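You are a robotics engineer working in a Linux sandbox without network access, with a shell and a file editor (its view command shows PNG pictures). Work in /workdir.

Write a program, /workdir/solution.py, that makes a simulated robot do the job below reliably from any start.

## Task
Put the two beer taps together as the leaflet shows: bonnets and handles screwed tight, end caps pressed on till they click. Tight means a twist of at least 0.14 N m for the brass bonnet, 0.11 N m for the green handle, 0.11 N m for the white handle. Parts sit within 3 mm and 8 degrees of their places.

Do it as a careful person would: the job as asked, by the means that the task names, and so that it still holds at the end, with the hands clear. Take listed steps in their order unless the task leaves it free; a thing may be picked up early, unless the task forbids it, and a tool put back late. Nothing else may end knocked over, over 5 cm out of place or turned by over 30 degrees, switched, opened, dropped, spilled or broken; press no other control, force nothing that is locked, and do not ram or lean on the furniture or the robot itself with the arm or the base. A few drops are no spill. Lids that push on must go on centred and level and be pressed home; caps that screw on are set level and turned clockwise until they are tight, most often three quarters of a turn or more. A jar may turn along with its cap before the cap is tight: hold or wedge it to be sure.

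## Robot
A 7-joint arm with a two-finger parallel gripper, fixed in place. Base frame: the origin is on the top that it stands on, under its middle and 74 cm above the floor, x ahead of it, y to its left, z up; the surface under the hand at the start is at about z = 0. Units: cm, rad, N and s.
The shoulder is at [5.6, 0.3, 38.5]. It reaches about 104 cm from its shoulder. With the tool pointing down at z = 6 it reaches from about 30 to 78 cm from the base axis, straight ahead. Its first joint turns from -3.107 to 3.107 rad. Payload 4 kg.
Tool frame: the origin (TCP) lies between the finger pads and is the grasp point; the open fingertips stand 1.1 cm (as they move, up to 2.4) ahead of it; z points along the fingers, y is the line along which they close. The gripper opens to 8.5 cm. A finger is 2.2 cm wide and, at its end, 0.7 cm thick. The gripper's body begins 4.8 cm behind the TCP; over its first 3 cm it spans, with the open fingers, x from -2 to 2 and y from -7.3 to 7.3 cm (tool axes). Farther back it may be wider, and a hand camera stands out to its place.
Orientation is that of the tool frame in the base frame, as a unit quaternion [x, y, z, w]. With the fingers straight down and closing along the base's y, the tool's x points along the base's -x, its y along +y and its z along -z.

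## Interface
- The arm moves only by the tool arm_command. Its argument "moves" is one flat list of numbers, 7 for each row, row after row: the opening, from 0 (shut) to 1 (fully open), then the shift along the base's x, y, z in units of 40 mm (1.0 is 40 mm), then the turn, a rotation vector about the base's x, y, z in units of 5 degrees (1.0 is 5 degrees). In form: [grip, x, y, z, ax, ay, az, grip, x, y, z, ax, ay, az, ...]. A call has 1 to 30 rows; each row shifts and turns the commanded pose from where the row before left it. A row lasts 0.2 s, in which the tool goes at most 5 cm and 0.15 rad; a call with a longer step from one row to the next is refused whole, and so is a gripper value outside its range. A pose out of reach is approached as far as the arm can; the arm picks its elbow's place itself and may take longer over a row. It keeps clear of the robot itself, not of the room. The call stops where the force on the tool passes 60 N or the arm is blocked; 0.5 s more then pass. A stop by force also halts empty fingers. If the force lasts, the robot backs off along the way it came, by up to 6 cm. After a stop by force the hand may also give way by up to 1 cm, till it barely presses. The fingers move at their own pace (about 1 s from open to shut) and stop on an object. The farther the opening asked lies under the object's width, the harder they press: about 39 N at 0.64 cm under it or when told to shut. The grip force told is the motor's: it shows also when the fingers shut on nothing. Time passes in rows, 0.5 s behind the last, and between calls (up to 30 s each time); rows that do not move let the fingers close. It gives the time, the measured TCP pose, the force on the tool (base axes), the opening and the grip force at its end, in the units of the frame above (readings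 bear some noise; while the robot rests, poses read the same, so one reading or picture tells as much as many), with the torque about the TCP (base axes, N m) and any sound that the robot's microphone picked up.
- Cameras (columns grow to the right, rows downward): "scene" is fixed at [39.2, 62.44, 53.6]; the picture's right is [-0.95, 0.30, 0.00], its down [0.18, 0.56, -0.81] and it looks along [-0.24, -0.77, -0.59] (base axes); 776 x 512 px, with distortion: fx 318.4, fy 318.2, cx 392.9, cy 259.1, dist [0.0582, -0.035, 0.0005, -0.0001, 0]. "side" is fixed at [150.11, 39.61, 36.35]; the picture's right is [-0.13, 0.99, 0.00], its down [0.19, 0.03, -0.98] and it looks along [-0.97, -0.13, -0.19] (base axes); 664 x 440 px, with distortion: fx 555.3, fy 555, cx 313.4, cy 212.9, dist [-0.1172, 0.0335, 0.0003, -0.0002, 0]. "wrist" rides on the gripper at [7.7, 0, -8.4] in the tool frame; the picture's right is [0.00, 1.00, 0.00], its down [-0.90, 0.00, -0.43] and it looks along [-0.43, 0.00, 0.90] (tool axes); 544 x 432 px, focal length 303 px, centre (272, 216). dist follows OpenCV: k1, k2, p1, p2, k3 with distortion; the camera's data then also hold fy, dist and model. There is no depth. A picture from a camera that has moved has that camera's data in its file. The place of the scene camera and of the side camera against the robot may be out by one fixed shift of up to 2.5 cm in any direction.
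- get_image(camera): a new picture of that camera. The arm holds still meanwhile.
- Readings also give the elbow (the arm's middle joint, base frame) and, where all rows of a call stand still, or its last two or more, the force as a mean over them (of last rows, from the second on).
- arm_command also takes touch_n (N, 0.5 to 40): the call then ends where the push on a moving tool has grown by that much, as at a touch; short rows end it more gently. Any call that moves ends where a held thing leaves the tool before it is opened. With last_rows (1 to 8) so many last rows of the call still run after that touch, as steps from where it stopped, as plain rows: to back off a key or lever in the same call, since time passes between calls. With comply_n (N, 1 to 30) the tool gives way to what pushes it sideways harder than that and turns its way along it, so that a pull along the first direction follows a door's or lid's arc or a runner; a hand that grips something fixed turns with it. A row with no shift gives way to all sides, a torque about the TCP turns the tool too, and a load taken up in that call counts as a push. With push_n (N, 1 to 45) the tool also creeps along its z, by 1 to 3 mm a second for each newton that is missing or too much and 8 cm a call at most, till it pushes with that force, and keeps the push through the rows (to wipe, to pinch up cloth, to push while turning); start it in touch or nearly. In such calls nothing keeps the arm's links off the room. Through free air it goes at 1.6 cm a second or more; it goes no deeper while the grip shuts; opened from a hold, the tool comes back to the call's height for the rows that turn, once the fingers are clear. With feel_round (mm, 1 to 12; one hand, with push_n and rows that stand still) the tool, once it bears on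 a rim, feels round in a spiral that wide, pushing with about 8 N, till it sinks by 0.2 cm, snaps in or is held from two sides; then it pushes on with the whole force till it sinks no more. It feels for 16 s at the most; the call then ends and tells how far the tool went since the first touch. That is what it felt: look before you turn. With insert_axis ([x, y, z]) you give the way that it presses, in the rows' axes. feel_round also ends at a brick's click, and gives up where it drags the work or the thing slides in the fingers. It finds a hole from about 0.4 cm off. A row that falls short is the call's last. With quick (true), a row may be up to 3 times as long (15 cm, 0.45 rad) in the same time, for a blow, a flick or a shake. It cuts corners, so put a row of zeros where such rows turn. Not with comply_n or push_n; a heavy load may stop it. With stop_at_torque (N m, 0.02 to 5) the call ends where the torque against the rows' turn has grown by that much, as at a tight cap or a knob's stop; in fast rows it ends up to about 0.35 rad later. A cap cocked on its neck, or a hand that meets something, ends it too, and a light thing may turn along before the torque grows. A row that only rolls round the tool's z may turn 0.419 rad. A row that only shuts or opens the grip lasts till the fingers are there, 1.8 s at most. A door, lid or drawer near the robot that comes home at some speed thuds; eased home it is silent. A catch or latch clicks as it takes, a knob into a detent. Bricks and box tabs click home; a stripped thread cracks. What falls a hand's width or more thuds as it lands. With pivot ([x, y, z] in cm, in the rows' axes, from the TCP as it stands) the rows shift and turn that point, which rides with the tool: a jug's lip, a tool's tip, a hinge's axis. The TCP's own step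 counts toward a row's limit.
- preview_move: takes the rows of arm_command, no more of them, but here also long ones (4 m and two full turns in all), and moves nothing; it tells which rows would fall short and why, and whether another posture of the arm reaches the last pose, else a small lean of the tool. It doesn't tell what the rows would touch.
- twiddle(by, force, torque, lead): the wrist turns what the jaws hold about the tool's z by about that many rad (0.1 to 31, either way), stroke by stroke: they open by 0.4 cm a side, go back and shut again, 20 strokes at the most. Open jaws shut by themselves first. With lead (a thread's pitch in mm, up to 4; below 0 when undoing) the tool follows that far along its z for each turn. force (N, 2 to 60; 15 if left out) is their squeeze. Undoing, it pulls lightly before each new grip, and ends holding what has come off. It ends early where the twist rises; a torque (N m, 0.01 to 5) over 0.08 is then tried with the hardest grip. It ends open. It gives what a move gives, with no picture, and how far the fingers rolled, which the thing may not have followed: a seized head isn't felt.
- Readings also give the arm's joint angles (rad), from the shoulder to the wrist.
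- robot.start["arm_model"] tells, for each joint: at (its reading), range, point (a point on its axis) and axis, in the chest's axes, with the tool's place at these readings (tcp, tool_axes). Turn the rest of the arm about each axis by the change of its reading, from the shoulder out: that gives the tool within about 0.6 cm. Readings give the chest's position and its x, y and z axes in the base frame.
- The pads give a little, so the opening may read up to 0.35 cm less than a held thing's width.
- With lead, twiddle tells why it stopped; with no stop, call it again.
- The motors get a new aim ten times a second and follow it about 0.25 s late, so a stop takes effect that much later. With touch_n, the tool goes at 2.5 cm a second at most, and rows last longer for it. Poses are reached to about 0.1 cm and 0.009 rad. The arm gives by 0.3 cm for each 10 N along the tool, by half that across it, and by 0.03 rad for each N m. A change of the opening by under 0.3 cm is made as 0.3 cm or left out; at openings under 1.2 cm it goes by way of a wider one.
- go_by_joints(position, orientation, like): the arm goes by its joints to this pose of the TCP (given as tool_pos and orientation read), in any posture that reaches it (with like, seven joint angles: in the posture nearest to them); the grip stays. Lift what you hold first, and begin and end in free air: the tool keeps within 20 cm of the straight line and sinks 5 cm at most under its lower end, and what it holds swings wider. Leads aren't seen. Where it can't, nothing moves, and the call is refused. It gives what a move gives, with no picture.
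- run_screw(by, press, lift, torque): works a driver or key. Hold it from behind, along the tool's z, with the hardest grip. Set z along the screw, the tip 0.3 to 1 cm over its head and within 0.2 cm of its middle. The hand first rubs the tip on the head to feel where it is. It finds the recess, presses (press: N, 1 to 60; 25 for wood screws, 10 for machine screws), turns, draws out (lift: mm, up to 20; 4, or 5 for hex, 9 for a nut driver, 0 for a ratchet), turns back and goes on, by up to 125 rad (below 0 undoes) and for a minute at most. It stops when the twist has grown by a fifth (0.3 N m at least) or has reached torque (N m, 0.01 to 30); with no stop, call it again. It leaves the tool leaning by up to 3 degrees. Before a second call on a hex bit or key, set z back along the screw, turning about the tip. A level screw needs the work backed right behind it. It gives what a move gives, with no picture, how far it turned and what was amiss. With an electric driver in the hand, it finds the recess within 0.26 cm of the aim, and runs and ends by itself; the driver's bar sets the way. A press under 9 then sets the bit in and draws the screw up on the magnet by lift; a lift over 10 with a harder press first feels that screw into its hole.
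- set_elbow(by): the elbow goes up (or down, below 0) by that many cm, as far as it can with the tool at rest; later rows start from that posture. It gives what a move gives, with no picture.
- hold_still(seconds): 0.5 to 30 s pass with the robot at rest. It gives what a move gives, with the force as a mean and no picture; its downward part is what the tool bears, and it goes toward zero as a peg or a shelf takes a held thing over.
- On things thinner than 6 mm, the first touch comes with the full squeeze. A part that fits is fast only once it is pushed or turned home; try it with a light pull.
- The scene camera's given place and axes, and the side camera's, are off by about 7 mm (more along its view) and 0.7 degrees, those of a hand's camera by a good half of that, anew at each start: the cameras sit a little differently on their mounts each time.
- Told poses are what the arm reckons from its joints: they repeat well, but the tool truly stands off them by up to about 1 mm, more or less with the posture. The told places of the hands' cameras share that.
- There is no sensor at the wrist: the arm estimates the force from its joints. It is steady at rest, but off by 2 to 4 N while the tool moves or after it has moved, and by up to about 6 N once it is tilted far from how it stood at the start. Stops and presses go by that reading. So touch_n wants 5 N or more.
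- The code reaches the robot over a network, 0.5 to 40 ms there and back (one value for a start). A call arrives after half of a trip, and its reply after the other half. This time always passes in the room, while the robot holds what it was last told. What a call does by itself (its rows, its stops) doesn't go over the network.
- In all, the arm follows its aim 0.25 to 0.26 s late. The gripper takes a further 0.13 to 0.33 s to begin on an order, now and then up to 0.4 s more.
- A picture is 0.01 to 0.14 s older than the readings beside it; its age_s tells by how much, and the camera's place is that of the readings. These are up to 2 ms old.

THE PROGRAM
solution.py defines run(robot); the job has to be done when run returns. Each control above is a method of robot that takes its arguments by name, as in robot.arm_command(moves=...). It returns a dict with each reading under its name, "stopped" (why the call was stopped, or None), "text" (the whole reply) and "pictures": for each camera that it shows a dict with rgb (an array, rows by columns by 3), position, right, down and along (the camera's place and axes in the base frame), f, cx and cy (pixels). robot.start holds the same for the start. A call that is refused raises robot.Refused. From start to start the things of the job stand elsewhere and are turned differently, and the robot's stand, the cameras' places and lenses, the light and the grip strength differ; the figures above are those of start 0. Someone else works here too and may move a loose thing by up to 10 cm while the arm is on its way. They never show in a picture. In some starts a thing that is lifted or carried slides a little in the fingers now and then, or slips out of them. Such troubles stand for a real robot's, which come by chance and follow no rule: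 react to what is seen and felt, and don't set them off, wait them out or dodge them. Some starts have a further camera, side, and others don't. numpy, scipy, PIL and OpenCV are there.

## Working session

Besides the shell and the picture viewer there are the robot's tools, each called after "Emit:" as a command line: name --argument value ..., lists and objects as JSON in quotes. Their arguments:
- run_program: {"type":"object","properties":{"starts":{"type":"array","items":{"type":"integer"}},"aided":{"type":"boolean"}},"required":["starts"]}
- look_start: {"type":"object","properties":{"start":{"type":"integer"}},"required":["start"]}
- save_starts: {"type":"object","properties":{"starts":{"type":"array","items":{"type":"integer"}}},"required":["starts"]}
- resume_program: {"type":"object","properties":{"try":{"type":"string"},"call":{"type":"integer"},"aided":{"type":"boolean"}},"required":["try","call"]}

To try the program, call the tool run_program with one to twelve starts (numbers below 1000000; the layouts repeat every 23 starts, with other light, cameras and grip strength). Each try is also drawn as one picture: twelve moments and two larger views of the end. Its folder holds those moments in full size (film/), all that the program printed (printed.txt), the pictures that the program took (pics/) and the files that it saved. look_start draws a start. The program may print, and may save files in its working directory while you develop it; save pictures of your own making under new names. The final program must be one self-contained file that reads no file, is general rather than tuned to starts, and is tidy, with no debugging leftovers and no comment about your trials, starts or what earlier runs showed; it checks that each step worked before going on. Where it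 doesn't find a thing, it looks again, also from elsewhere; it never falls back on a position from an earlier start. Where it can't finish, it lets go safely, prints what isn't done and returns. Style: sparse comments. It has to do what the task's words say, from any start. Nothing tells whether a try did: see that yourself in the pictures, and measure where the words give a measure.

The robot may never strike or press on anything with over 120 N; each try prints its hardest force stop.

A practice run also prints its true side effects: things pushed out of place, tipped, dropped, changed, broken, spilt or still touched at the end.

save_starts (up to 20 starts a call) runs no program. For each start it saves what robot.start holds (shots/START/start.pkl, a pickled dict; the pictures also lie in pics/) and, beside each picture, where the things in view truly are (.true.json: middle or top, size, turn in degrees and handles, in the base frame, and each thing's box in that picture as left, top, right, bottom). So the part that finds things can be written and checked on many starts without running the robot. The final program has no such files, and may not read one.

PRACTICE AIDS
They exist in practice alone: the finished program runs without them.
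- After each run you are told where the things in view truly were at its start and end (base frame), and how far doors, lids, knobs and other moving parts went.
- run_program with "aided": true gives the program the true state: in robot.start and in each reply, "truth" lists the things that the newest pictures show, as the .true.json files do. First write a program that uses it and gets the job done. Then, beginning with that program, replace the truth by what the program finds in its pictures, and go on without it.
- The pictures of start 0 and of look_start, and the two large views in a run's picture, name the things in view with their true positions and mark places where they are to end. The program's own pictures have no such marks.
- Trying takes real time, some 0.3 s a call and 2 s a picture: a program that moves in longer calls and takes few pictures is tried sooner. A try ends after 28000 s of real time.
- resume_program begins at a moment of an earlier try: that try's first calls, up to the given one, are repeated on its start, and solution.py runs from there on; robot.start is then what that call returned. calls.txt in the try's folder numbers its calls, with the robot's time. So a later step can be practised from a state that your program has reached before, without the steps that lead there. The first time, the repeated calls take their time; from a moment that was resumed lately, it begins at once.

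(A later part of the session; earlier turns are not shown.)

```bash
cd /workdir && ls && cmp solution.py keep_046_final.py && echo same && cat s_job.py
```

```text
__pycache__
aided.py
build.sh
cal.pkl
cal0.npy
cal0.py
crop.py
d_cfg.py
d_collect.py
d_drop.py
d_log.py
d_nat.py
d_shift.py
d_tray.py
dbg.py
dev.py
ds.py
ed.py
fits.pkl
geo.py
keep_037.py
keep_045.py
keep_046_final.py
last.sh
lg.sh
lib0.py
lib1.py
m.py
meas.py
mont.py
o1.txt
o2.txt
off.py
pics
rs.sh
runs
s_arm.py
s_job.py
s_part.py
s_room.py
s_see.py
shots
solution.py
start0
t1.py
t10.py
t11.py
t12.py
t13.py
t14.py
t15.py
t16.py
t17.py
t18.py
t19.py
t2.py
t20.py
t3.py
t4.py
t5.py
t6.py
t6b.py
t6s.py
t7.py
t8.py
t9.py
t_inpl.py
t_re.py
t_re2.py
t_rel.py
tab.py
tab.txt
tl.sh
v
zoom.py
same


def polar(radius, angle, z):
    return at_height(SHOULDER, z) + spin(angle)[:, 0] * radius


class Job:
    def __init__(self, robot):
        self.robot, self.arm = robot, Arm(robot)
        self.mount = np.zeros(8)
        self.skyline = STEM_TIP
        self.stem_places = np.array([(*place, 0.) for place in STEM_PLACES])
        self.bed = (*TRAY_PLACE, 0)
        self.chance = np.random.default_rng(0)
        self.hold = np.zeros(3)
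        self.surveyed, self.begun, self.done = False, None, []

    def room(self, without=None):
        waiting = [part for part in PARTS if part.name not in self.done and part.name != without]
        return Room(self.tower, self.board, self.tray_board, self.skyline, waiting)

    def look(self):
        arm = self.arm
        return View(self.robot.get_image(camera="wrist")["pictures"]["wrist"], self.mount, arm.pos, arm.axes, arm.gap)

    def look_from(self, *pose):
        self.arm.move(pose, roughly=True)
        return self.look()

    def travel(self, p, yaw, lean=0., roughly=False):
        """Go to a pose by way of a height at which what hangs below the tool clears the taps."""
        arm = self.arm
        z = self.skyline + 4.5 + (norm(self.hold) if arm.held_width else 0)
        arm.move((at_height(arm.aim, max(z, arm.aim[2])),), roughly=True)
        if abs(arm.reply["joint angles"][2]) > 1.2 and not arm.held_width:
            self.take_posture()
        arm.move((at_height(p, max(z, p[2])), yaw, lean), roughly=True)
        if abs(arm.reply["joint angles"][2]) > 0.5:
            arm.read(self.robot.set_elbow(by=20))
            arm.sync()
        arm.move((at_height(p, max(z, p[2])), yaw, lean), (p,), roughly=roughly)

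    def take_posture(self):
        """Bring the elbow up over the line from the shoulder to the hand."""
        arm, z = self.arm, self.skyline + 17
        arm.go((at_height(arm.aim, z),))
        arm.read(self.robot.go_by_joints(position=polar(40, -20, z).tolist(), like=UPRIGHT_JOINTS,
                                         orientation=Rotation.from_matrix(tool_axes(160)).as_quat().tolist()))
        arm.sync()

    def find_plates(self):
        """Look over the table for the tower and the two boards, from further places if need be."""
        views, lasts = [], (self.tower, self.board, self.tray_board) if self.done else (None,) * 3
        self.arm.opening = FULL_OPENING
        for places in (((32, -20), (46, 10), (60, 30)), ((50, 50), (62, 5), (48, -25), (34, -55))):
            self.travel(polar(*places[0], 40), places[0][1] + 180, -12)
            views += [self.look_from(polar(radius, angle, 40), angle + 180, -12) for radius, angle in places]
            if not self.mount.any():
                self.mount[:3] = fit_fingers(views)
                for view in views:
                    view.set_mount(self.mount)
                    view.mask_fingers()
            found = {plate.name: find_plate(views, plate, last) for plate, last in zip(PLATES, lasts)}
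            missing = [name for name, (_, likeness) in found.items() if likeness < (0.3 if self.done else 0.55)]
            if not missing:
                return views, {name: pose for name, (pose, _) in found.items()}
        raise Trouble(f"the {missing[0]} is nowhere to be seen")

    def look_round(self, tower, lean):
        over = tower(0, -2, self.skyline + 10)
        return [self.look_from(over, azimuth(over) + turn, lean) for turn in (310, 225, 135, 50)]

    def survey(self):
        """Measure the plates, and at first the camera's error on its mount, from all round the tower."""
        views, poses = self.find_plates()
        views += self.look_round(poses[TOWER.name], 0)
        poses, self.mount, support = fit_plates(views, poses, self.mount, not self.done)
        if min(support.values()) < 60:
            raise Trouble("the outlines of the tower and the boards are unclear")
        self.tower, self.board, self.tray_board = (poses[plate.name] for plate in PLATES)
        self.surveyed = True

    def find_tower_again(self):
        """Measure the tower from above it, with a part in the fingers."""
        self.arm.move((at_height(self.arm.aim, max(self.arm.aim[2], self.skyline + 10)),))
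        views = self.look_round(self.tower, self.arm.lean)
        pose, _ = find_plate(views, TOWER, self.tower)
        poses, _, support = fit_plates(views, {TOWER.name: pose}, self.mount, False)
        if support[TOWER.name] > 60:
            self.tower = poses[TOWER.name]

    def in_place(self, views, plate, pose, within=0.4):
        """The plate's pose as these views show it; None if it has moved."""
        poses, _, support = fit_plates(views, {plate.name: pose}, self.mount, False)
        seen = poses[plate.name]
        return seen if support[plate.name] > 15 and norm(seen.origin - pose.origin) < within else None

    def stem(self, tap, z):
        return self.tower(self.stem_places[tap]) + UP * z

    def feel_stems(self):
        """Pinch each stem from two sides to learn just where the tool meets it."""
        arm = self.arm
        arm.opening = 2.4
        for tap, turns in enumerate(((90, 180), (180, 90))):
            self.travel(self.stem(tap, 26), self.tower.yaw + turns[0])
            for turn in turns:
                for _ in range(3):
                    arm.move((self.stem(tap, 22), self.tower.yaw + turn))
                    arm.grip(0.2)
                    if abs(arm.gap - STEM_WIDTH) > 0.2:
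                        raise Trouble("a tap's stem is not where it was seen")
                    across = spin(turn)[:, 1]
                    miss = (self.tower.local(arm.pos) - self.stem_places[tap]) @ across
                    self.stem_places[tap] += across * miss
                    arm.grip(2.4)
                    if abs(miss) < 0.08:
                        break

    def view_tray(self, foot, yaw, height, out):
        """Two pictures from the front, from as low as the tower allows."""
        arm, room, guess = self.arm, self.room(), Pose(*foot[:2], yaw)
        arm.opening = FULL_OPENING
        while True:
            poses = [(guess(side * 6, -out, height), yaw + 90 + side * 35, 8) for side in (1, -1)]
            if all(room.clearance_along([p for p, _, _ in poses], *pose[1:], FULL_OPENING) > 0.1 for pose in poses):
                break
            height += 3
        way = [arm.aim, poses[0][0]]
        if min(room.clearance_along(way, turn, 8, FULL_OPENING) for turn in (arm.yaw, poses[0][1])) < 0.1:
            self.travel(*poses[0])
        return [self.look_from(*pose) for pose in poses]

    def find_tray(self, tray, foot, yaw, astray):
        """Find the pan or grid where it is expected, else further round; returns its foot and axes, and the views."""
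        widenings = [foot, self.tray_board(0, 0, 1.5), self.tower(-12, -4, 1.5), self.tower(2, -4, 2)]
        for middle in widenings if astray else [None] + widenings:
            if middle is not None:
                foot, axes, _ = find_wire(self.view_tray(middle, yaw, 27, 4), tray.wire, middle, yaw, (-1, 0, 1))
                if norm(foot[:2]) < 22:
                    continue
                yaw = self.tower.yaw + wrap(heading(axes[:, 0]) - self.tower.yaw, 180)
            views = self.view_tray(foot, yaw, 18, 6.5)
            seen, axes, strength = find_wire(views, tray.wire, foot, yaw, (0,))
            if norm(seen - foot) < 2.5 and strength > (0.55 if middle is None else 0.48):
                return seen, axes, views
        raise Trouble(f"the {tray.name} is nowhere to be seen")

    def grasp_tray(self, tray, foot, axes):
        arm = self.arm
        yaw = heading(axes[:, 0]) + tray.turn
        p = foot + axes @ tray.grip - tool_axes(yaw, tray.lean)[:, 2] * tip_lead(tray.width)
        arm.opening = tray.width + 1.5
        arm.move((p + spin(yaw - tray.turn) @ [0, -4, 8], yaw, tray.lean), (p + UP * 3.5,))
        seen, _, strength = fit_wire([self.look()], tray.wire, foot, axes, [.6, .6, 0, 0, 0, 1], [.2, .2, 1, 1, 1, 1])
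        if strength < 0.25 or norm(seen - foot) > 0.7 or not arm.descend_onto(p):
            raise Slipped(f"the {tray.name} is no longer there")
        arm.clamp(tray.width)

    def set_tray_down(self, tray, bed, far):
        """Carry it in under the spouts, land it and centre it from the front stops; a high pan feels round."""
        arm = self.arm
        yaw, back = bed.yaw + tray.turn, spin(bed.yaw)[:, 1]
        p = bed(np.add(tray.grip, (0, tray.behind, tray.seat))) - tool_axes(yaw, tray.lean)[:, 2] * tip_lead(tray.width)
        sunk = arm.pos[2] + tray.seat - tray.slot[2] + 0.12 if far else 0
        if far:
            arm.move((at_height(arm.aim, p[2] + 4.5),), (p - 6 * back + UP * 4.2, yaw), (p + UP * 2,))
        else:
            arm.move((at_height(arm.aim, p[2] + 2),), (p + UP * 2, yaw))
        arm.descend_onto(p + UP * 1.5, (0.2, 0))
        arm.go((p - UP,), step=0.3, touch_n=6)
        for last in (False, True):
            arm.shift(-(tray.behind + tray.play + 0.25) * back, step=0.05, touch_n=5)
            arm.shift(tray.play * back, step=0.05)
            arm.shift(-UP * 0.6, step=0.2, touch_n=5)
            if last or tray is GRID or arm.pos[2] < sunk:
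                return
            arm.press(8, feel_round=4)

    def fit_tray(self, tray):
        """Put the pan or grid in its place, looking and correcting until it sits level and centred."""
        arm, astray = self.arm, False
        foot, yaw = self.tray_board(*tray.slot), self.tray_board.yaw
        for attempt in range(9):
            foot, axes, views = self.find_tray(tray, foot, yaw, astray)
            yaw = heading(axes[:, 0])
            far, seated = norm((foot - self.tower(*TRAY_PLACE, 0))[:2]) > 3, False
            if not far:
                tower = self.in_place(views, TOWER, self.tower)
                if not tower:
                    raise Trouble("the tower has moved")
                foot, axes, _ = fit_wire(views, tray.detail, foot, axes, [.1, .1, .1, 4, 1, 1], [.1, .1, .1, 1, 1, 1])
                off = foot - tower(*TRAY_PLACE_FROM_FRONT, tray.seat)
                seated = norm(off) < 0.7 and off[2] < 0.04 + 0.02 * attempt and axes[2, 2] > np.cos(np.radians(2.5))
                if seated and norm(off[:2]) < 0.15 + 0.02 * attempt:
                    self.bed = (*self.tower.local(foot)[:2], wrap(yaw - self.tower.yaw, 180))
                    return
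            try:
                self.grasp_tray(tray, foot, axes)
                if seated:
                    arm.shift(-at_height(off, 0), step=0.05, touch_n=6)
                else:
                    aside = 0 if far else (0, 0, 0.13, -0.13)[attempt % 4]
                    self.set_tray_down(tray, self.tower.moved(*self.bed).moved(aside, 0), far)
                foot, yaw, astray = self.tower(*TRAY_PLACE, tray.seat), self.tower.yaw, False
            except Slipped:
                yaw, astray = arm.yaw - tray.turn, True
                foot = at_height(arm.pos - spin(yaw) @ tray.grip, foot[2])
            arm.grip(tray.width + 1.3)
            arm.move((arm.aim + UP * 3,), (at_height(arm.aim + spin(yaw) @ [0, -6, 0], min(arm.aim[2] + 9, 17)),))
        raise Trouble(f"the {tray.name} would not settle in its place")

    def sweep(self):
        """Pictures that between them show the table all round the tower and the parts board."""
        self.arm.opening = FULL_OPENING
        self.travel(*self.sweep_poses[0])
        return [self.look_from(*pose) for pose in self.sweep_poses]

    def remember_table(self):
        eyes = [self.tower(x, y, 46) for x, y in ((-16, -8), (0, -16), (-2, 16), (14, 12), (14, -8))]
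        eyes += [self.board(x, y, 46) for x, y in ((6, -4), (14, 10), (4, 18))]
        yaws = [azimuth(eye) + 180 for eye in eyes]
        self.sweep_poses = [(eye - tool_axes(yaw, -15) @ CAMERA, yaw, -15) for eye, yaw in zip(eyes, yaws)]
        self.table_before = self.sweep()

    def inspect(self, part, near, least=0.25):
        """Look closely at a place from several sides; returns the part's foot and axis if it lies there."""
        arm, room, shape = self.arm, self.room(part.name), part.kind.shape
        near, views = at_height(near, room.ground(near)), []
        arm.opening = FULL_OPENING
        for entry, p, yaw, lean in room.viewpoints(near + UP):
            self.travel(entry, yaw, lean, roughly=True)
            views.append(self.look_from(p))
            arm.move((entry,), roughly=True)
        if len(views) < 2:
            return None
        foot, axis, strength = find_shape(views, shape, near)
        if shape.holes[0] == shape.holes[1] and axis[2] < 0:
            foot, axis = foot + axis * shape.profile[-1][1], -axis
        others = [other for other in PARTS if other.name not in self.done and other is not part]
        is_another = any(norm(foot - self.board(*other.slot, PARTS_BOARD.top)) < 1.1 for other in others)
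        return (foot, axis) if strength > least and not is_another and has_colour(views, part, foot, axis) else None

    def search(self, part):
        """Find a part that has gone astray, by what has changed on the table; returns its foot and axis."""
        for least in (0.25, 0.12):
            views = self.sweep()
            if not (self.in_place(views, TOWER, self.tower) and self.in_place(views, PARTS_BOARD, self.board)):
                raise Trouble("the tower or the parts board has moved")
            size = part.kind.shape.profile[-1][1]
            for place in new_things(self.table_before, views, self.room(part.name), self.tower(14, 0, 0), size):
                found = self.inspect(part, place, least)
                if found:
                    return found
        raise Trouble(f"the {part.name} is nowhere to be seen")

    def best_grasp(self, part, foot, axis, options):
        """Of the options (cost, yaw, lean, ...) the cheapest that leaves the hand room; returns (entry, option)."""
        room, best = self.room(part.name), (np.inf, None, None)
        for cost, yaw, lean, *rest in sorted(options):
            yaw = unwound(yaw, foot)
            p = room.grasp_place(part.kind, foot, axis, yaw, lean) if cost < best[0] else None
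            if p is not None:
                entry, clearance = room.way_in(p, yaw, lean, part.kind.width + 1.4)
                cost += 60 * max(0, 0.45 - min(clearance, room.clearance_along([p, p], yaw, lean, part.kind.width)))
                if entry is not None and cost < best[0]:
                    best = cost, entry, (yaw, lean, *rest)
        return best[1:]

    def take(self, part, foot, axis):
        """Close in on the part from the entry, grip it and note where its foot lies in the tool frame."""
        arm = self.arm
        p = self.room(part.name).grasp_place(part.kind, foot, axis, arm.yaw, arm.lean)
        if p is None or not (arm.go((p + UP * 0.9,), step=1., touch_n=10) and arm.descend_onto(p, (0.3, 0))):
            raise Slipped(f"the fingers could not get round the {part.name}")
        arm.clamp(part.kind.width)
        self.hold = (foot - arm.pos) @ arm.axes * [1, 0, 1]

    def pick(self, part, foot):
        """Take a part that stands upright; false if it is not there or the hand has no room."""
        arm, kind = self.arm, part.kind
        options = [(0.1 * abs(turn) + abs(lean) + self.chance.random(), azimuth(foot) + 180 + turn, lean)
                   for turn in range(-135, 136, 15) for lean in (0, -4, -8, -13, -19, -25)]
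        self.entry, grasp = self.best_grasp(part, foot, UP, options)
        if grasp is None:
            return False
        arm.opening = kind.width + 1.4
        self.travel(self.entry, *grasp)
        foot, strength = fit_shape([self.look()], kind.shape, foot, UP, np.eye(3)[:2], [1.2, 1.2])
        if strength < 0.65:
            return False
        self.take(part, foot, UP)
        return True

    def turn_over(self, part, foot, axis):
        """Move a fallen part to the empty tray board, turning it towards upright as far as the hand can."""
        tilt = np.degrees(np.arccos(np.clip(axis[2], -1, 1)))
        wanted = tilt if tilt < 110 else tilt - 90
        if 15 < tilt < 165:
            ways = [(heading(axis), wanted), (heading(axis) + 180, -wanted)]
        else:
            ways = product(range(0, 360, 20), (0,) if tilt < 90 else (-90, 90))
        options, leans = [], range(LEANS[0], LEANS[1] + 1, 10)
        for (yaw, turn), lean in product(ways, leans):
            end = np.clip(lean + turn, *LEANS)
            short = abs(lean + turn - end)
            cost, end = (short, end) if short <= part.kind.slack else (100, lean)
            options.append((cost + 0.3 * abs(lean) + 8 * self.chance.random(), yaw, lean, end))
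        self.entry, grasp = self.best_grasp(part, foot, axis, options)
        if grasp is None and abs(tilt - 90) < 20 and part.kind is not HANDLE:
            length = part.kind.shape.profile[-1][1]
            part = part._replace(kind=part.kind._replace(width=length, waist=length / 2))
            by_its_faces = [(abs(lean), heading(axis) + side, lean, lean) for lean in leans for side in (90, -90)]
            self.entry, grasp = self.best_grasp(part, foot, axis, by_its_faces)
        if grasp is None:
            raise Trouble(f"the {part.name} lies where the hand cannot get at it")
        self.arm.opening = part.kind.width + 1.4
        self.travel(self.entry, *grasp[:2])
        self.take(part, foot, axis)
        self.arm.move((self.arm.aim + UP * 0.9,), (self.entry,), step=2)
        self.set_aside(part, grasp[2], axis @ self.arm.axes)

    def set_aside(self, part, lean, held_axis):
        """Put the held part down on the empty tray board, so that the hand can next come at it from its top."""
        arm, room, gap = self.arm, self.room(part.name), part.kind.width + 1.4

        def ease(choice):
            spot, yaw = choice
            top = heading(tool_axes(yaw, lean) @ held_axis)
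            now, *after = (min(0.6, room.way_in(spot + UP - 2 * tool_axes(*pose)[:, 2], *pose, gap)[1]) for pose in (
                (yaw, lean), (unwound(top, spot), LEANS[0]), (unwound(top + 180, spot), LEANS[1])))
            return 3 * now + max(after) - 0.001 * abs(yaw - azimuth(spot) - 180) + 0.05 * self.chance.random()

        spots = [self.tray_board(x, y, TRAY_BOARD.top) for x, y in ((0, -5), (-3, -6), (3, -6))]
        spot, yaw = max(((p, azimuth(p) + turn) for p in spots for turn in range(45, 316, 15)), key=ease)
        axes = tool_axes(yaw, lean)
        p = spot - axes[:, 2] * tip_lead(part.kind.width)
        self.travel(p + UP * (3 + part.kind.waist), yaw, lean)
        self.last_seen = spot
        arm.go((p,), step=0.3, touch_n=6)
        arm.shift(UP * 0.08)
        arm.grip(gap)
        arm.move((arm.aim + UP * 0.5,), (arm.aim + UP * 0.5 - 5 * axes[:, 2],), step=1.)

    def fetch(self, part, astray):
        """Get the part into the fingers, upright, wherever and however it lies."""
        if not astray and self.pick(part, self.last_seen):
            return
        for _ in range(5):
            self.last_seen, axis = self.inspect(part, self.last_seen) or self.search(part)
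            if axis[2] > np.cos(np.radians(9)) and self.pick(part, self.last_seen):
                return
            self.turn_over(part, self.last_seen, axis)
        raise Trouble(f"the {part.name} would not stand up")

    def foot(self):
        return self.arm.pos + self.arm.axes @ self.hold

    def over_stem(self, part, z, yaw=None):
        """The tool's place that has the held part's foot on the tap's axis at this height."""
        axes = tool_axes(self.arm.yaw if yaw is None else yaw, self.arm.lean)
        return self.stem(part.tap, z) - axes @ self.hold

    def carry(self, part, z):
        """Lift the part and bring it over its tap, keeping away from the table's edge."""
        arm, yaw = self.arm, self.tower.yaw + 180
        arm.move((arm.aim + UP * 1.5,), (self.entry,), step=2)
        goal = self.over_stem(part, z, yaw)
        height = max(goal[2], self.skyline + 2 + self.hold[2])
        between = self.tower(np.clip(self.tower.local(arm.aim)[0], 18, 22), 0, height)
        if self.room(part.name).clearance_along([arm.aim, between], arm.yaw, arm.lean, arm.gap) < 0.5:
            between = at_height(arm.aim, height)
        arm.move((between,), (at_height(goal, height), yaw), (goal,))

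    def look_at_held(self, part, depth):
        """See where the part sits in the fingers, allowing it to have slid up or down by depth."""
        view = self.look()
        seen, _ = fit_shape([view], part.kind.shape, self.foot(), UP, spin(self.arm.yaw).T, [1.4, 0.1, depth],
                            masked=False, doubt=0.1 * depth)
        self.hold = self.hold + (seen - self.foot()) @ self.arm.axes * [1, 0, 1]
        return view

    def feel_foot(self, part, tip):
        """Touch the tip with the rim of the part's foot to learn how far the foot hangs; false if no tip is there."""
        arm = self.arm
        aside = spin(arm.yaw)[:, 1] * (part.kind.shape.profile[0][0] - 0.42)
        touched = not (arm.descend_onto(self.over_stem(part, tip + 0.9) + aside, (0.4, 0))
                       and arm.go((self.over_stem(part, tip - 1) + aside,), step=0.25, touch_n=6))
        if touched:
            self.hold = self.hold + (tip - self.foot()[2]) * UP @ arm.axes
        arm.move((arm.aim + UP * 1.5,), (self.over_stem(part, tip + 1.5),))
        return touched

    def thread(self, part):
        """Carry the part to its tap and slip it over the tip; set it aside if it will not go on."""
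        arm, kind, lean = self.arm, part.kind, self.arm.lean
        tip = PIN_TIP if kind is CAP else STEM_TIP
        self.carry(part, tip + 2.2)
        for attempt in range(4):
            view = self.look_at_held(part, 1.4)
            if (attempt or self.in_place([view], TOWER, self.tower, 0.25)) and self.feel_foot(part, tip):
                self.look_at_held(part, 0)
                arm.descend_onto(self.over_stem(part, tip + 0.5), (0.3, 0))
                arm.go((self.over_stem(part, kind.seat - 0.6),), step=0.3, touch_n=7)
                if self.foot()[2] > tip - 0.3:
                    arm.press(10, feel_round=3)
                if self.foot()[2] < tip - 0.25:
                    return
            self.find_tower_again()
            self.travel(self.stem(part.tap, tip + 4 + self.hold[2]), self.tower.yaw + 180, lean)
            arm.move((self.over_stem(part, tip + 2.2),))
        self.set_aside(part, lean, UP @ arm.axes)
        raise Slipped(f"the {part.name} would not go on its tap")

    def work_down(self, part):
        """Twist the seal to and fro over the stem's step, then push it down."""
        arm, straight = self.arm, self.arm.yaw
        for n in range(14):
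            if self.foot()[2] < STEM_STEP - 0.5:
                arm.go((self.over_stem(part, part.kind.seat - 1),), step=0.5)
                return
            yaw = straight - 25 * (-1) ** n
            arm.aim = arm.aim + 0.6 * at_height(arm.pos - self.over_stem(part, 0), 0)
            arm.go((self.over_stem(part, self.foot()[2] - 1 - 0.05 * n, yaw), yaw), step=0.3)

    def screw(self, part):
        arm = self.arm
        arm.held_width = None
        for _ in range(3):
            arm.read(self.robot.twiddle(by=28, force=20, torque=part.kind.torque, lead=1.25))
            arm.sync()
            arm.opening = arm.gap
            if "torque asked" in (arm.stopped or ""):
                return True
        return False

    def drive(self, part):
        """Take the held part home along the stem; false if a thread did not come tight."""
        arm, kind = self.arm, part.kind
        if kind is SEAL:
            self.work_down(part)
        elif kind is CAP:
            arm.press(16)
        else:
            for _ in range(2):
                if self.foot()[2] > kind.seat + (0.85 if kind.torque else 0.3):
                    arm.press(10, feel_round=2)
        return self.screw(part) if kind.torque else True

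    def clicked(self):
        return self.arm.heard.rfind("snap") > self.arm.heard.rfind("pop")

    def click(self):
        """Press on, harder each time, until the cap is heard to snap."""
        for newtons in (28, 37, 45):
            if not self.clicked():
                self.arm.press(newtons)
        if not self.clicked():
            self.arm.shift(-0.35 * UP, step=0.1)

    def feel_top(self, part):
        """Let go and press the fingertips down astride the stem; returns the height where they stop."""
        arm, kind = self.arm, part.kind
        gap = 0.4 if kind is CAP else 1.2
        clear = (PIN_TIP if kind is CAP else STEM_TIP) + kind.shape.profile[-1][1] + 0.6
        arm.grip(kind.width + 1.2)
        arm.move((self.stem(part.tap, clear + tip_lead(gap)), self.tower.yaw + 180, 0))
        arm.grip(gap)
        arm.go((self.stem(part.tap, kind.top - 1.2 + tip_lead(gap)),), step=0.4, touch_n=16)
        if kind is CAP and abs(arm.pos[2] - tip_lead(gap) - kind.top) < 0.5:
            self.click()
        top = arm.pos[2] - tip_lead(gap)
        arm.go((at_height(arm.aim, arm.pos[2] + (1.5 if arm.gap < 0.6 else 0.1)),))
        arm.grip(kind.width + 1.4)
        arm.shift(UP * 2)
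        return top

    def regrip(self, part, top):
        arm, kind = self.arm, part.kind
        self.hold = np.array([0, 0, tip_lead(kind.width) + max(0.08, kind.waist - 0.8)])
        arm.descend_onto(self.over_stem(part, top - kind.top + kind.seat), (0.5, 0))
        arm.clamp(kind.width)

    def assemble(self, part):
        """Fit one part, and feel that it sits at its height; a part that gets away is looked for and fetched again."""
        arm, kind = self.arm, part.kind
        top = self.feel_top(part) if self.begun is part else 0
        self.begun, self.last_seen = part, self.board(*part.slot, PARTS_BOARD.top)
        for attempt in range(4):
            try:
                if top > kind.top - 0.3:
                    self.regrip(part, top)
                else:
                    self.fetch(part, astray=attempt > 0)
                    arm.heard = ""
                    self.thread(part)
                tight = self.drive(part)
            except Slipped:
                tight, top = False, 0
                arm.grip(kind.width + 1.4)
                if norm(self.stem(part.tap, kind.top + 4) - arm.pos) > 9:
                    if arm.pos[2] < self.entry[2]:
                        arm.move((arm.aim + UP * 0.5,), (self.entry,))
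                    continue
            top = self.feel_top(part)
            if tight and -0.3 < top - kind.top < 0.25 and (kind is not CAP or self.clicked()):
                self.skyline = max(self.skyline, kind.seat + kind.shape.profile[-1][1])
                return
        raise Trouble(f"the {part.name} would not go home")

    def let_go(self):
        """Lower what is held until it bears, open the fingers and rise."""
        arm = self.arm
        if arm.held_width:
            arm.held_width = None
            arm.go((at_height(arm.aim, 2.5),), step=0.4, touch_n=6)
        arm.grip(min(arm.gap + 1.5, FULL_OPENING))
        if self.done[1:]:
            arm.go((at_height(arm.aim, max(arm.aim[2], self.skyline + 10)),), touch_n=15)
        else:
            arm.shift(UP * 3, touch_n=15)

    def insist(self, step, *things):
        """Do a step; after a setback measure the table anew and try again."""
        for tries_left in (2, 1, 0):
            try:
                if not self.surveyed:
                    self.survey()
                return step(*things)
            except Trouble:
                if not tries_left:
                    raise
                self.let_go()
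                self.surveyed = False

    def run(self):
        self.take_posture()
        for tray in (PAN, GRID):
            self.insist(self.fit_tray, tray)
            self.done.append(tray.name)
        self.insist(self.remember_table)
        self.insist(self.feel_stems)
        for part in PARTS:
            self.insist(self.assemble, part)
            self.done.append(part.name)


def run(robot):
    job = Job(robot)
    try:
        job.run()
    except (Trouble, ValueError, robot.Refused) as trouble:
        left = [thing.name for thing in (PAN, GRID, *PARTS) if thing.name not in job.done]
        print(f"Stopped: {trouble}. Not done: {', '.join(left)}.")
    job.let_go()
```

```bash
cd /workdir && ls runs/046_start58 runs/046_start58/film && sed -n 420,470p runs/046_start58/calls.txt | cut -c1-260; cat runs/046_start58/printed.txt
```

```text
runs/046_start58:
calls.txt
film
film.png
pics
printed.txt
solution.py

runs/046_start58/film:
00_0s.png
01_44s.png
02_99s.png
03_142s.png
04_220s.png
05_308s.png
06_540s.png
07_857s.png
08_1097s.png
09_1282s.png
10_1579s.png
11_1758s.png
420 974.4 s arm_command
421 975.7 s arm_command
422 976.5 s arm_command
423 977.2 s arm_command
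424 979.2 s arm_command
425 981.5 s arm_command
426 981.5 s get_image
427 983.6 s arm_command
428 984.4 s arm_command
429 985.1 s arm_command
430 987.2 s arm_command
431 988.3 s arm_command
432 991.9 s arm_command
433 991.9 s get_image
434 993.3 s arm_command
435 994.0 s arm_command
436 996.1 s arm_command
437 997.0 s arm_command
438 997.1 s get_image
439 998.2 s arm_command
440 998.9 s arm_command
441 1000.3 s arm_command
442 1007.4 s arm_command
443 1009.1 s arm_command
444 1010.9 s arm_command
445 1012.0 s arm_command
446 1013.5 s arm_command
447 1015.4 s arm_command
448 1016.1 s arm_command
449 1017.7 s arm_command
450 1018.5 s arm_command
451 1020.1 s arm_command
452 1023.7 s arm_command
453 1025.6 s arm_command
454 1026.5 s arm_command
455 1026.5 s get_image
456 1027.5 s arm_command
457 1029.0 s arm_command
458 1035.5 s arm_command
459 1037.0 s arm_command
460 1038.9 s arm_command
461 1040.0 s arm_command
462 1040.0 s get_image
463 1041.1 s arm_command
464 1042.7 s arm_command
465 1046.9 s arm_command
466 1048.8 s arm_command
467 1049.7 s arm_command
468 1049.8 s get_image
469 1050.9 s arm_command
470 1059.8 s arm_command
Stopped: the orange cap is nowhere to be seen. Not done: orange cap, blue cap.
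```

```bash
cd /workdir && cat d_log.py && cat s_arm.py && ls runs/046_start58/pics | sed -n 100,140p
```

```text
# ---- dev logging ----
import pickle, functools, time, traceback
np.set_printoptions(precision=2, suppress=True, linewidth=220)
LOG = open('log.txt', 'w'); META = []; STACK = []; J = [None]; TRUTH = {}
def log(*a): LOG.write('  ' * len(STACK) + ' '.join(map(str, a)) + '\n'); LOG.flush()
def short(x):
    if hasattr(x, 'name'): return x.name
    if isinstance(x, View): return 'view'
    if isinstance(x, Pose): return 'P(%.2f %.2f %.1f)' % (*x.origin[:2], x.yaw)
    if isinstance(x, Shape): return 'shape'
    if isinstance(x, (float, np.floating)): return '%.2f' % x
    if isinstance(x, np.ndarray) and x.shape == (3, 3): return 'rv' + str(Rotation.from_matrix(x).as_rotvec(degrees=True))
    if isinstance(x, np.ndarray) and x.size > 12: return 'arr'
    if isinstance(x, dict): return '{' + ' '.join(short(v) for v in x.values()) + '}'
    if isinstance(x, (list, tuple)): return '(' + ' '.join(short(v) for v in x[:6]) + ')'
    return str(x)
TN = {'seal': 'rubber seal', 'friction ring': 'friction ring', 'bonnet': 'brass bonnet', 'collar': 'steel collar', 'orange cap': 'orange end cap', 'blue cap': 'blue end cap'}
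CUR = [None]
def true_now():
    a = J[0].arm; n = CUR[0]
    if n is None: return ''
    n = next((v for k, v in TN.items() if k in n), n)
    c = [t for t in TRUTH.get('now', []) if t['name'] == n]
    if not c: return ''
    t = min(c, key=lambda t: norm(np.array(t['centre']) - a.pos))
    return 'TRUE %s y%s t%s rel %s j%s' % (t['centre'], t['yaw'], t['tilt'], (np.array(t['centre']) - a.pos) @ a.axes, np.round(a.reply['joint angles'][1:3], 1))
class Spy:
    def __init__(s, r): s.r = r; s.start = r.start; s.Refused = r.Refused; s.n = 0
    def __getattr__(s, name):
        f = getattr(s.r, name)
        def g(**k):
            o = f(**k); s.n += 1
            if 'truth' in o: TRUTH['now'] = o['truth']
            if name == 'get_image':
                a = J[0].arm
                META.append(dict(tag='/'.join(STACK) + ' ' + str(CUR[0]), pos=a.pos, axes=a.axes, gap=a.gap, truth=o.get('truth'), mount=J[0].mount, call=s.n, done=list(J[0].done), skyline=J[0].skyline, poses={k: (*getattr(J[0], k).origin[:2], getattr(J[0], k).yaw) for k in ('tower', 'board', 'tray_board') if hasattr(J[0], k)}, cam={k: v for k, v in o['pictures']['wrist'].items() if k != 'rgb'}))
            elif name == 'set_elbow': log('#%d elbow' % s.n, o['joint angles'])
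            elif o.get('stopped') or o.get('heard') or 'push_n' in k or 'touch_n' in k or name == 'twiddle' or 'out of reach' in o['text']:
                log('#%d' % s.n, name[:3], {x: y for x, y in k.items() if x in ('push_n', 'touch_n', 'feel_round')}, np.array(o['tool_pos']), 'F', o['contact_force'], 'gap', o['finger_gap'], o.get('fingers rolled', ''), 'HEARD %s' % o['heard'] if o.get('heard') else '', (o.get('stopped') or '')[:70], ('OUT OF REACH ' + o['text'].split('out of reach')[1].split('\n')[0][34:130] + str(o['joint angles'])) if 'out of reach' in o['text'] and name != 'set_elbow' else '')
            return o
        return g
def traced(owner, name, method=True):
    f = getattr(owner, name) if method else globals()[name]
    @functools.wraps(f)
    def g(*a, **k):
        if method: J[0] = a[0]
        if STACK and STACK[-1] in ('find_wire', 'find_shape'): return f(*a, **k)
        if name in ('assemble', 'fit_tray'): CUR[0] = a[1].name; log('==', CUR[0], 'call', a[0].robot.n, 't', a[0].arm.reply['clock'])
        STACK.append(name); t0 = time.process_time()
        try: r = f(*a, **k)
        except Trouble as e:
            STACK.pop(); log('!!', name, type(e).__name__, e, true_now()); raise
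        STACK.pop()
        extra = ''
        if name == 'survey': extra = short([J[0].tower, J[0].board, J[0].tray_board, J[0].mount])
        if name == 'feel_stems': extra = J[0].stem_places[:, :2].ravel()
        if name in ('look_at_held', 'feel_foot', 'thread', 'drive'): extra = 'hold %s foot %.2f' % (J[0].hold, J[0].foot()[2])
        log(name, '->', short(r), extra, true_now() if method else 'cpu %.1f' % (time.process_time() - t0))
        return r
    setattr(owner, name, g) if method else globals().__setitem__(name, g)
for n in vars(Job).copy():
    if n not in ('__init__', 'look', 'look_from', 'travel', 'check_grip', 'foot', 'stem', 'over_stem', 'run', 'room', 'view_tray', 'insist') + globals().get('QUIET', ()) and callable(getattr(Job, n)) and not n.startswith('__'): traced(Job, n)
for n in ('find_plate', 'fit_plates', 'fit_wire', 'fit_shape', 'find_wire', 'find_shape', 'new_things', 'has_colour'): traced(None, n, False)
_run = run
def run(robot):
    try: _run(Spy(robot))
    except Exception: log(traceback.format_exc()); raise
    finally: pickle.dump(META, open('meta.pkl', 'wb'))
"""Assemble the two beer taps as the leaflet shows. Lengths in cm, angles in degrees."""
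from collections import namedtuple
from itertools import product

import cv2
import numpy as np
from scipy.optimize import least_squares
from scipy.spatial.transform import Rotation

UP = np.array([0., 0., 1.])
SHOULDER = np.array([6., 0., 38.5])
WRIST_BACK = 31.0
REACH = (26.0, 71.8)
FULL_OPENING = 8.5
GIVE_PER_NEWTON = 0.048
LEANS = (-55, 35)
CAMERA = np.array([7.7, 0, -8.4])
UPRIGHT_JOINTS = [-0.35, 0.4, 0., 1.5, 0., 1.3, 0.]


class Trouble(Exception):
    """A step did not work."""


class Slipped(Trouble):
    """The held thing is gone from the fingers."""


def norm(v):
    return np.linalg.norm(v, axis=-1)


def wrap(angle, period=360):
    return (angle + period / 2) % period - period / 2


def spin(yaw):
    c, s = np.cos(np.radians(yaw)), np.sin(np.radians(yaw))
    return np.array([[c, -s, 0], [s, c, 0], [0, 0, 1]])


def at_height(p, z):
    return np.array([p[0], p[1], z], float)


def heading(v):
    return np.degrees(np.arctan2(v[1], v[0]))


def azimuth(p):
    return heading(p - SHOULDER)


def unwound(yaw, p):
    """The same yaw, counted so that the wrist is turned least at p."""
    return azimuth(p) + 180 + wrap(yaw - azimuth(p) - 180)


def tool_axes(yaw, lean=0.):
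    """Fingers down; a positive lean tips them away from the camera's side."""
    c, s = np.cos(np.radians(lean)), np.sin(np.radians(lean))
    return spin(yaw) @ np.array([[-c, 0, s], [0, 1, 0], [-s, 0, -c]])


def tip_lead(gap):
    """How far the fingertips stand ahead of the TCP at this opening."""
    return np.sqrt(32.66 - (gap / 2 - 0.6) ** 2) - 3.315


def into_reach(p, axes):
    """The nearest point at the same height that the wrist can reach."""
    wrist = p - WRIST_BACK * axes[:, 2] - SHOULDER
    flat = at_height(wrist, 0)
    low, high = np.sqrt(np.maximum(np.square(REACH) - wrist[2] ** 2, 0))
    return p + flat * (np.clip(norm(flat), low, high) / norm(flat) - 1)


class Arm:
    """Turns absolute poses (position, yaw, lean) into the robot's relative rows."""

    def __init__(self, robot):
        self.robot = robot
        self.heard, self.held_width = "", None
        self.read(robot.start)
        self.sync()
        self.opening = min(self.gap, FULL_OPENING)

    def read(self, reply):
        self.reply = reply
        self.pos = np.array(reply["tool_pos"], float)
        self.axes = Rotation.from_quat(reply["orientation"]).as_matrix()
        self.gap = reply["finger_gap"]
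        self.force = np.array(reply["contact_force"], float)
        self.stopped = reply["stopped"]
        self.heard += str(reply.get("heard") or "")
        if self.held_width and ("left the tool" in (self.stopped or "") or self.gap < 0.6 * self.held_width):
            self.held_width = None
            self.sync()
            raise Slipped("it slipped out of the fingers")

    def sync(self):
        self.aim, self.aim_axes = self.pos.copy(), self.axes.copy()
        yaw = np.degrees(np.arctan2(-self.axes[0, 1], self.axes[1, 1]))
        wound = np.degrees(self.reply["joint angles"][6]) + 180 + azimuth(self.pos)
        self.yaw = wound + wrap(yaw - wound)
        ahead = spin(-self.yaw) @ self.axes[:, 2]
        self.lean = np.degrees(np.arctan2(ahead[0], -ahead[2]))

    def go(self, *poses, step=4., turn=7., **options):
        """Move through poses (position[, yaw[, lean]]); true if the whole way was made."""
        way = []
        last = np.array([*self.aim, self.yaw, self.lean])
        for position, *angles in poses:
            goal = np.array([*position, *angles, *last[3 + len(angles):]], float)
            n = int(max(norm((goal - last)[:3]) / step, norm((goal - last)[3:]) / turn) + 0.999) or 1
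            way += list(np.linspace(last, goal, n + 1)[1:])
            last = goal
        rows = []
        p0, axes0 = self.aim, self.aim_axes
        for pose in way:
            axes = tool_axes(*pose[3:])
            p = into_reach(pose[:3], axes)
            twist = Rotation.from_matrix(axes @ axes0.T).as_rotvec(degrees=True)
            n = int(max(norm(p - p0) / 4.9, norm(twist) / 8.4)) + 1
            row = [self.opening / FULL_OPENING, *((p - p0) / 4 / n), *(twist / 5 / n)]
            rows += [(row, None)] * (n - 1) + [(row, (p, axes, *pose[3:]))]
            p0, axes0 = p, axes
        for i in range(0, len(rows), 30):
            start = self.aim
            self.read(self.robot.arm_command(moves=[float(x) for row, _ in rows[i:i + 30] for x in row], **options))
            if self.stopped or "out of reach" in self.reply["text"]:
                self.sync()
                if "lies on the row" in self.reply["text"] and norm(p0 - start) > 0:
                    line = (p0 - start) / norm(p0 - start)
                    self.aim = start + line * ((self.pos - start) @ line)
                    self.aim_axes, self.yaw, self.lean = axes0, *last[3:]
                return False
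        self.aim, self.aim_axes, self.yaw, self.lean = p0, axes0, *last[3:]
        return True

    def move(self, *poses, roughly=False, **options):
        """Like go, through free air; roughly lets it fall short where the joints end."""
        if not self.go(*poses, **options) and (self.stopped or not roughly):
            raise Trouble(f"the arm was stopped on its way ({self.stopped or 'out of reach'})")

    def shift(self, by, **options):
        return self.go((self.aim + by,), **options)

    def grip(self, opening):
        self.opening, self.held_width = opening, None
        self.read(self.robot.arm_command(moves=[opening / FULL_OPENING, 0, 0, 0, 0, 0, 0]))
        if self.stopped:
            self.sync()

    def clamp(self, width):
        self.grip(max(0., width - 0.7))
        if not max(0.13, width - 0.52) < self.gap < width + 0.7:
            raise Slipped("the fingers missed it")
        self.held_width = width

    def press(self, newtons, **options):
        """Push straight down with this force; the aim then stays below the tool by what the arm gives."""
        still = [self.opening / FULL_OPENING, 0, 0, 0, 0, 0, 0]
        self.read(self.robot.arm_command(moves=still * 6, push_n=newtons, insert_axis=[0, 0, -1], **options))
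        self.sync()
        if not self.stopped:
            self.aim -= UP * GIVE_PER_NEWTON * max(0, self.force[2])

    def descend_onto(self, p, heights=(0.9, 0.3, 0.)):
        """Come down to p in stages, taking out the sideways following error; false if something is in the way."""
        for height in heights:
            if not self.go((p + UP * height,), step=1., touch_n=10):
                break
            self.aim = at_height(self.pos, self.aim[2])
        return self.pos[2] < p[2] + 0.35
312_wrist.png
331_wrist.json
331_wrist.png
339_wrist.json
339_wrist.png
344_wrist.json
344_wrist.png
362_wrist.json
362_wrist.png
369_wrist.json
369_wrist.png
374_wrist.json
374_wrist.png
389_wrist.json
389_wrist.png
396_wrist.json
396_wrist.png
401_wrist.json
401_wrist.png
416_wrist.json
416_wrist.png
423_wrist.json
423_wrist.png
428_wrist.json
428_wrist.png
445_wrist.json
445_wrist.png
453_wrist.json
453_wrist.png
458_wrist.json
458_wrist.png
475_wrist.json
475_wrist.png
483_wrist.json
483_wrist.png
488_wrist.json
488_wrist.png
505_wrist.json
505_wrist.png
512_wrist.json
512_wrist.png
```

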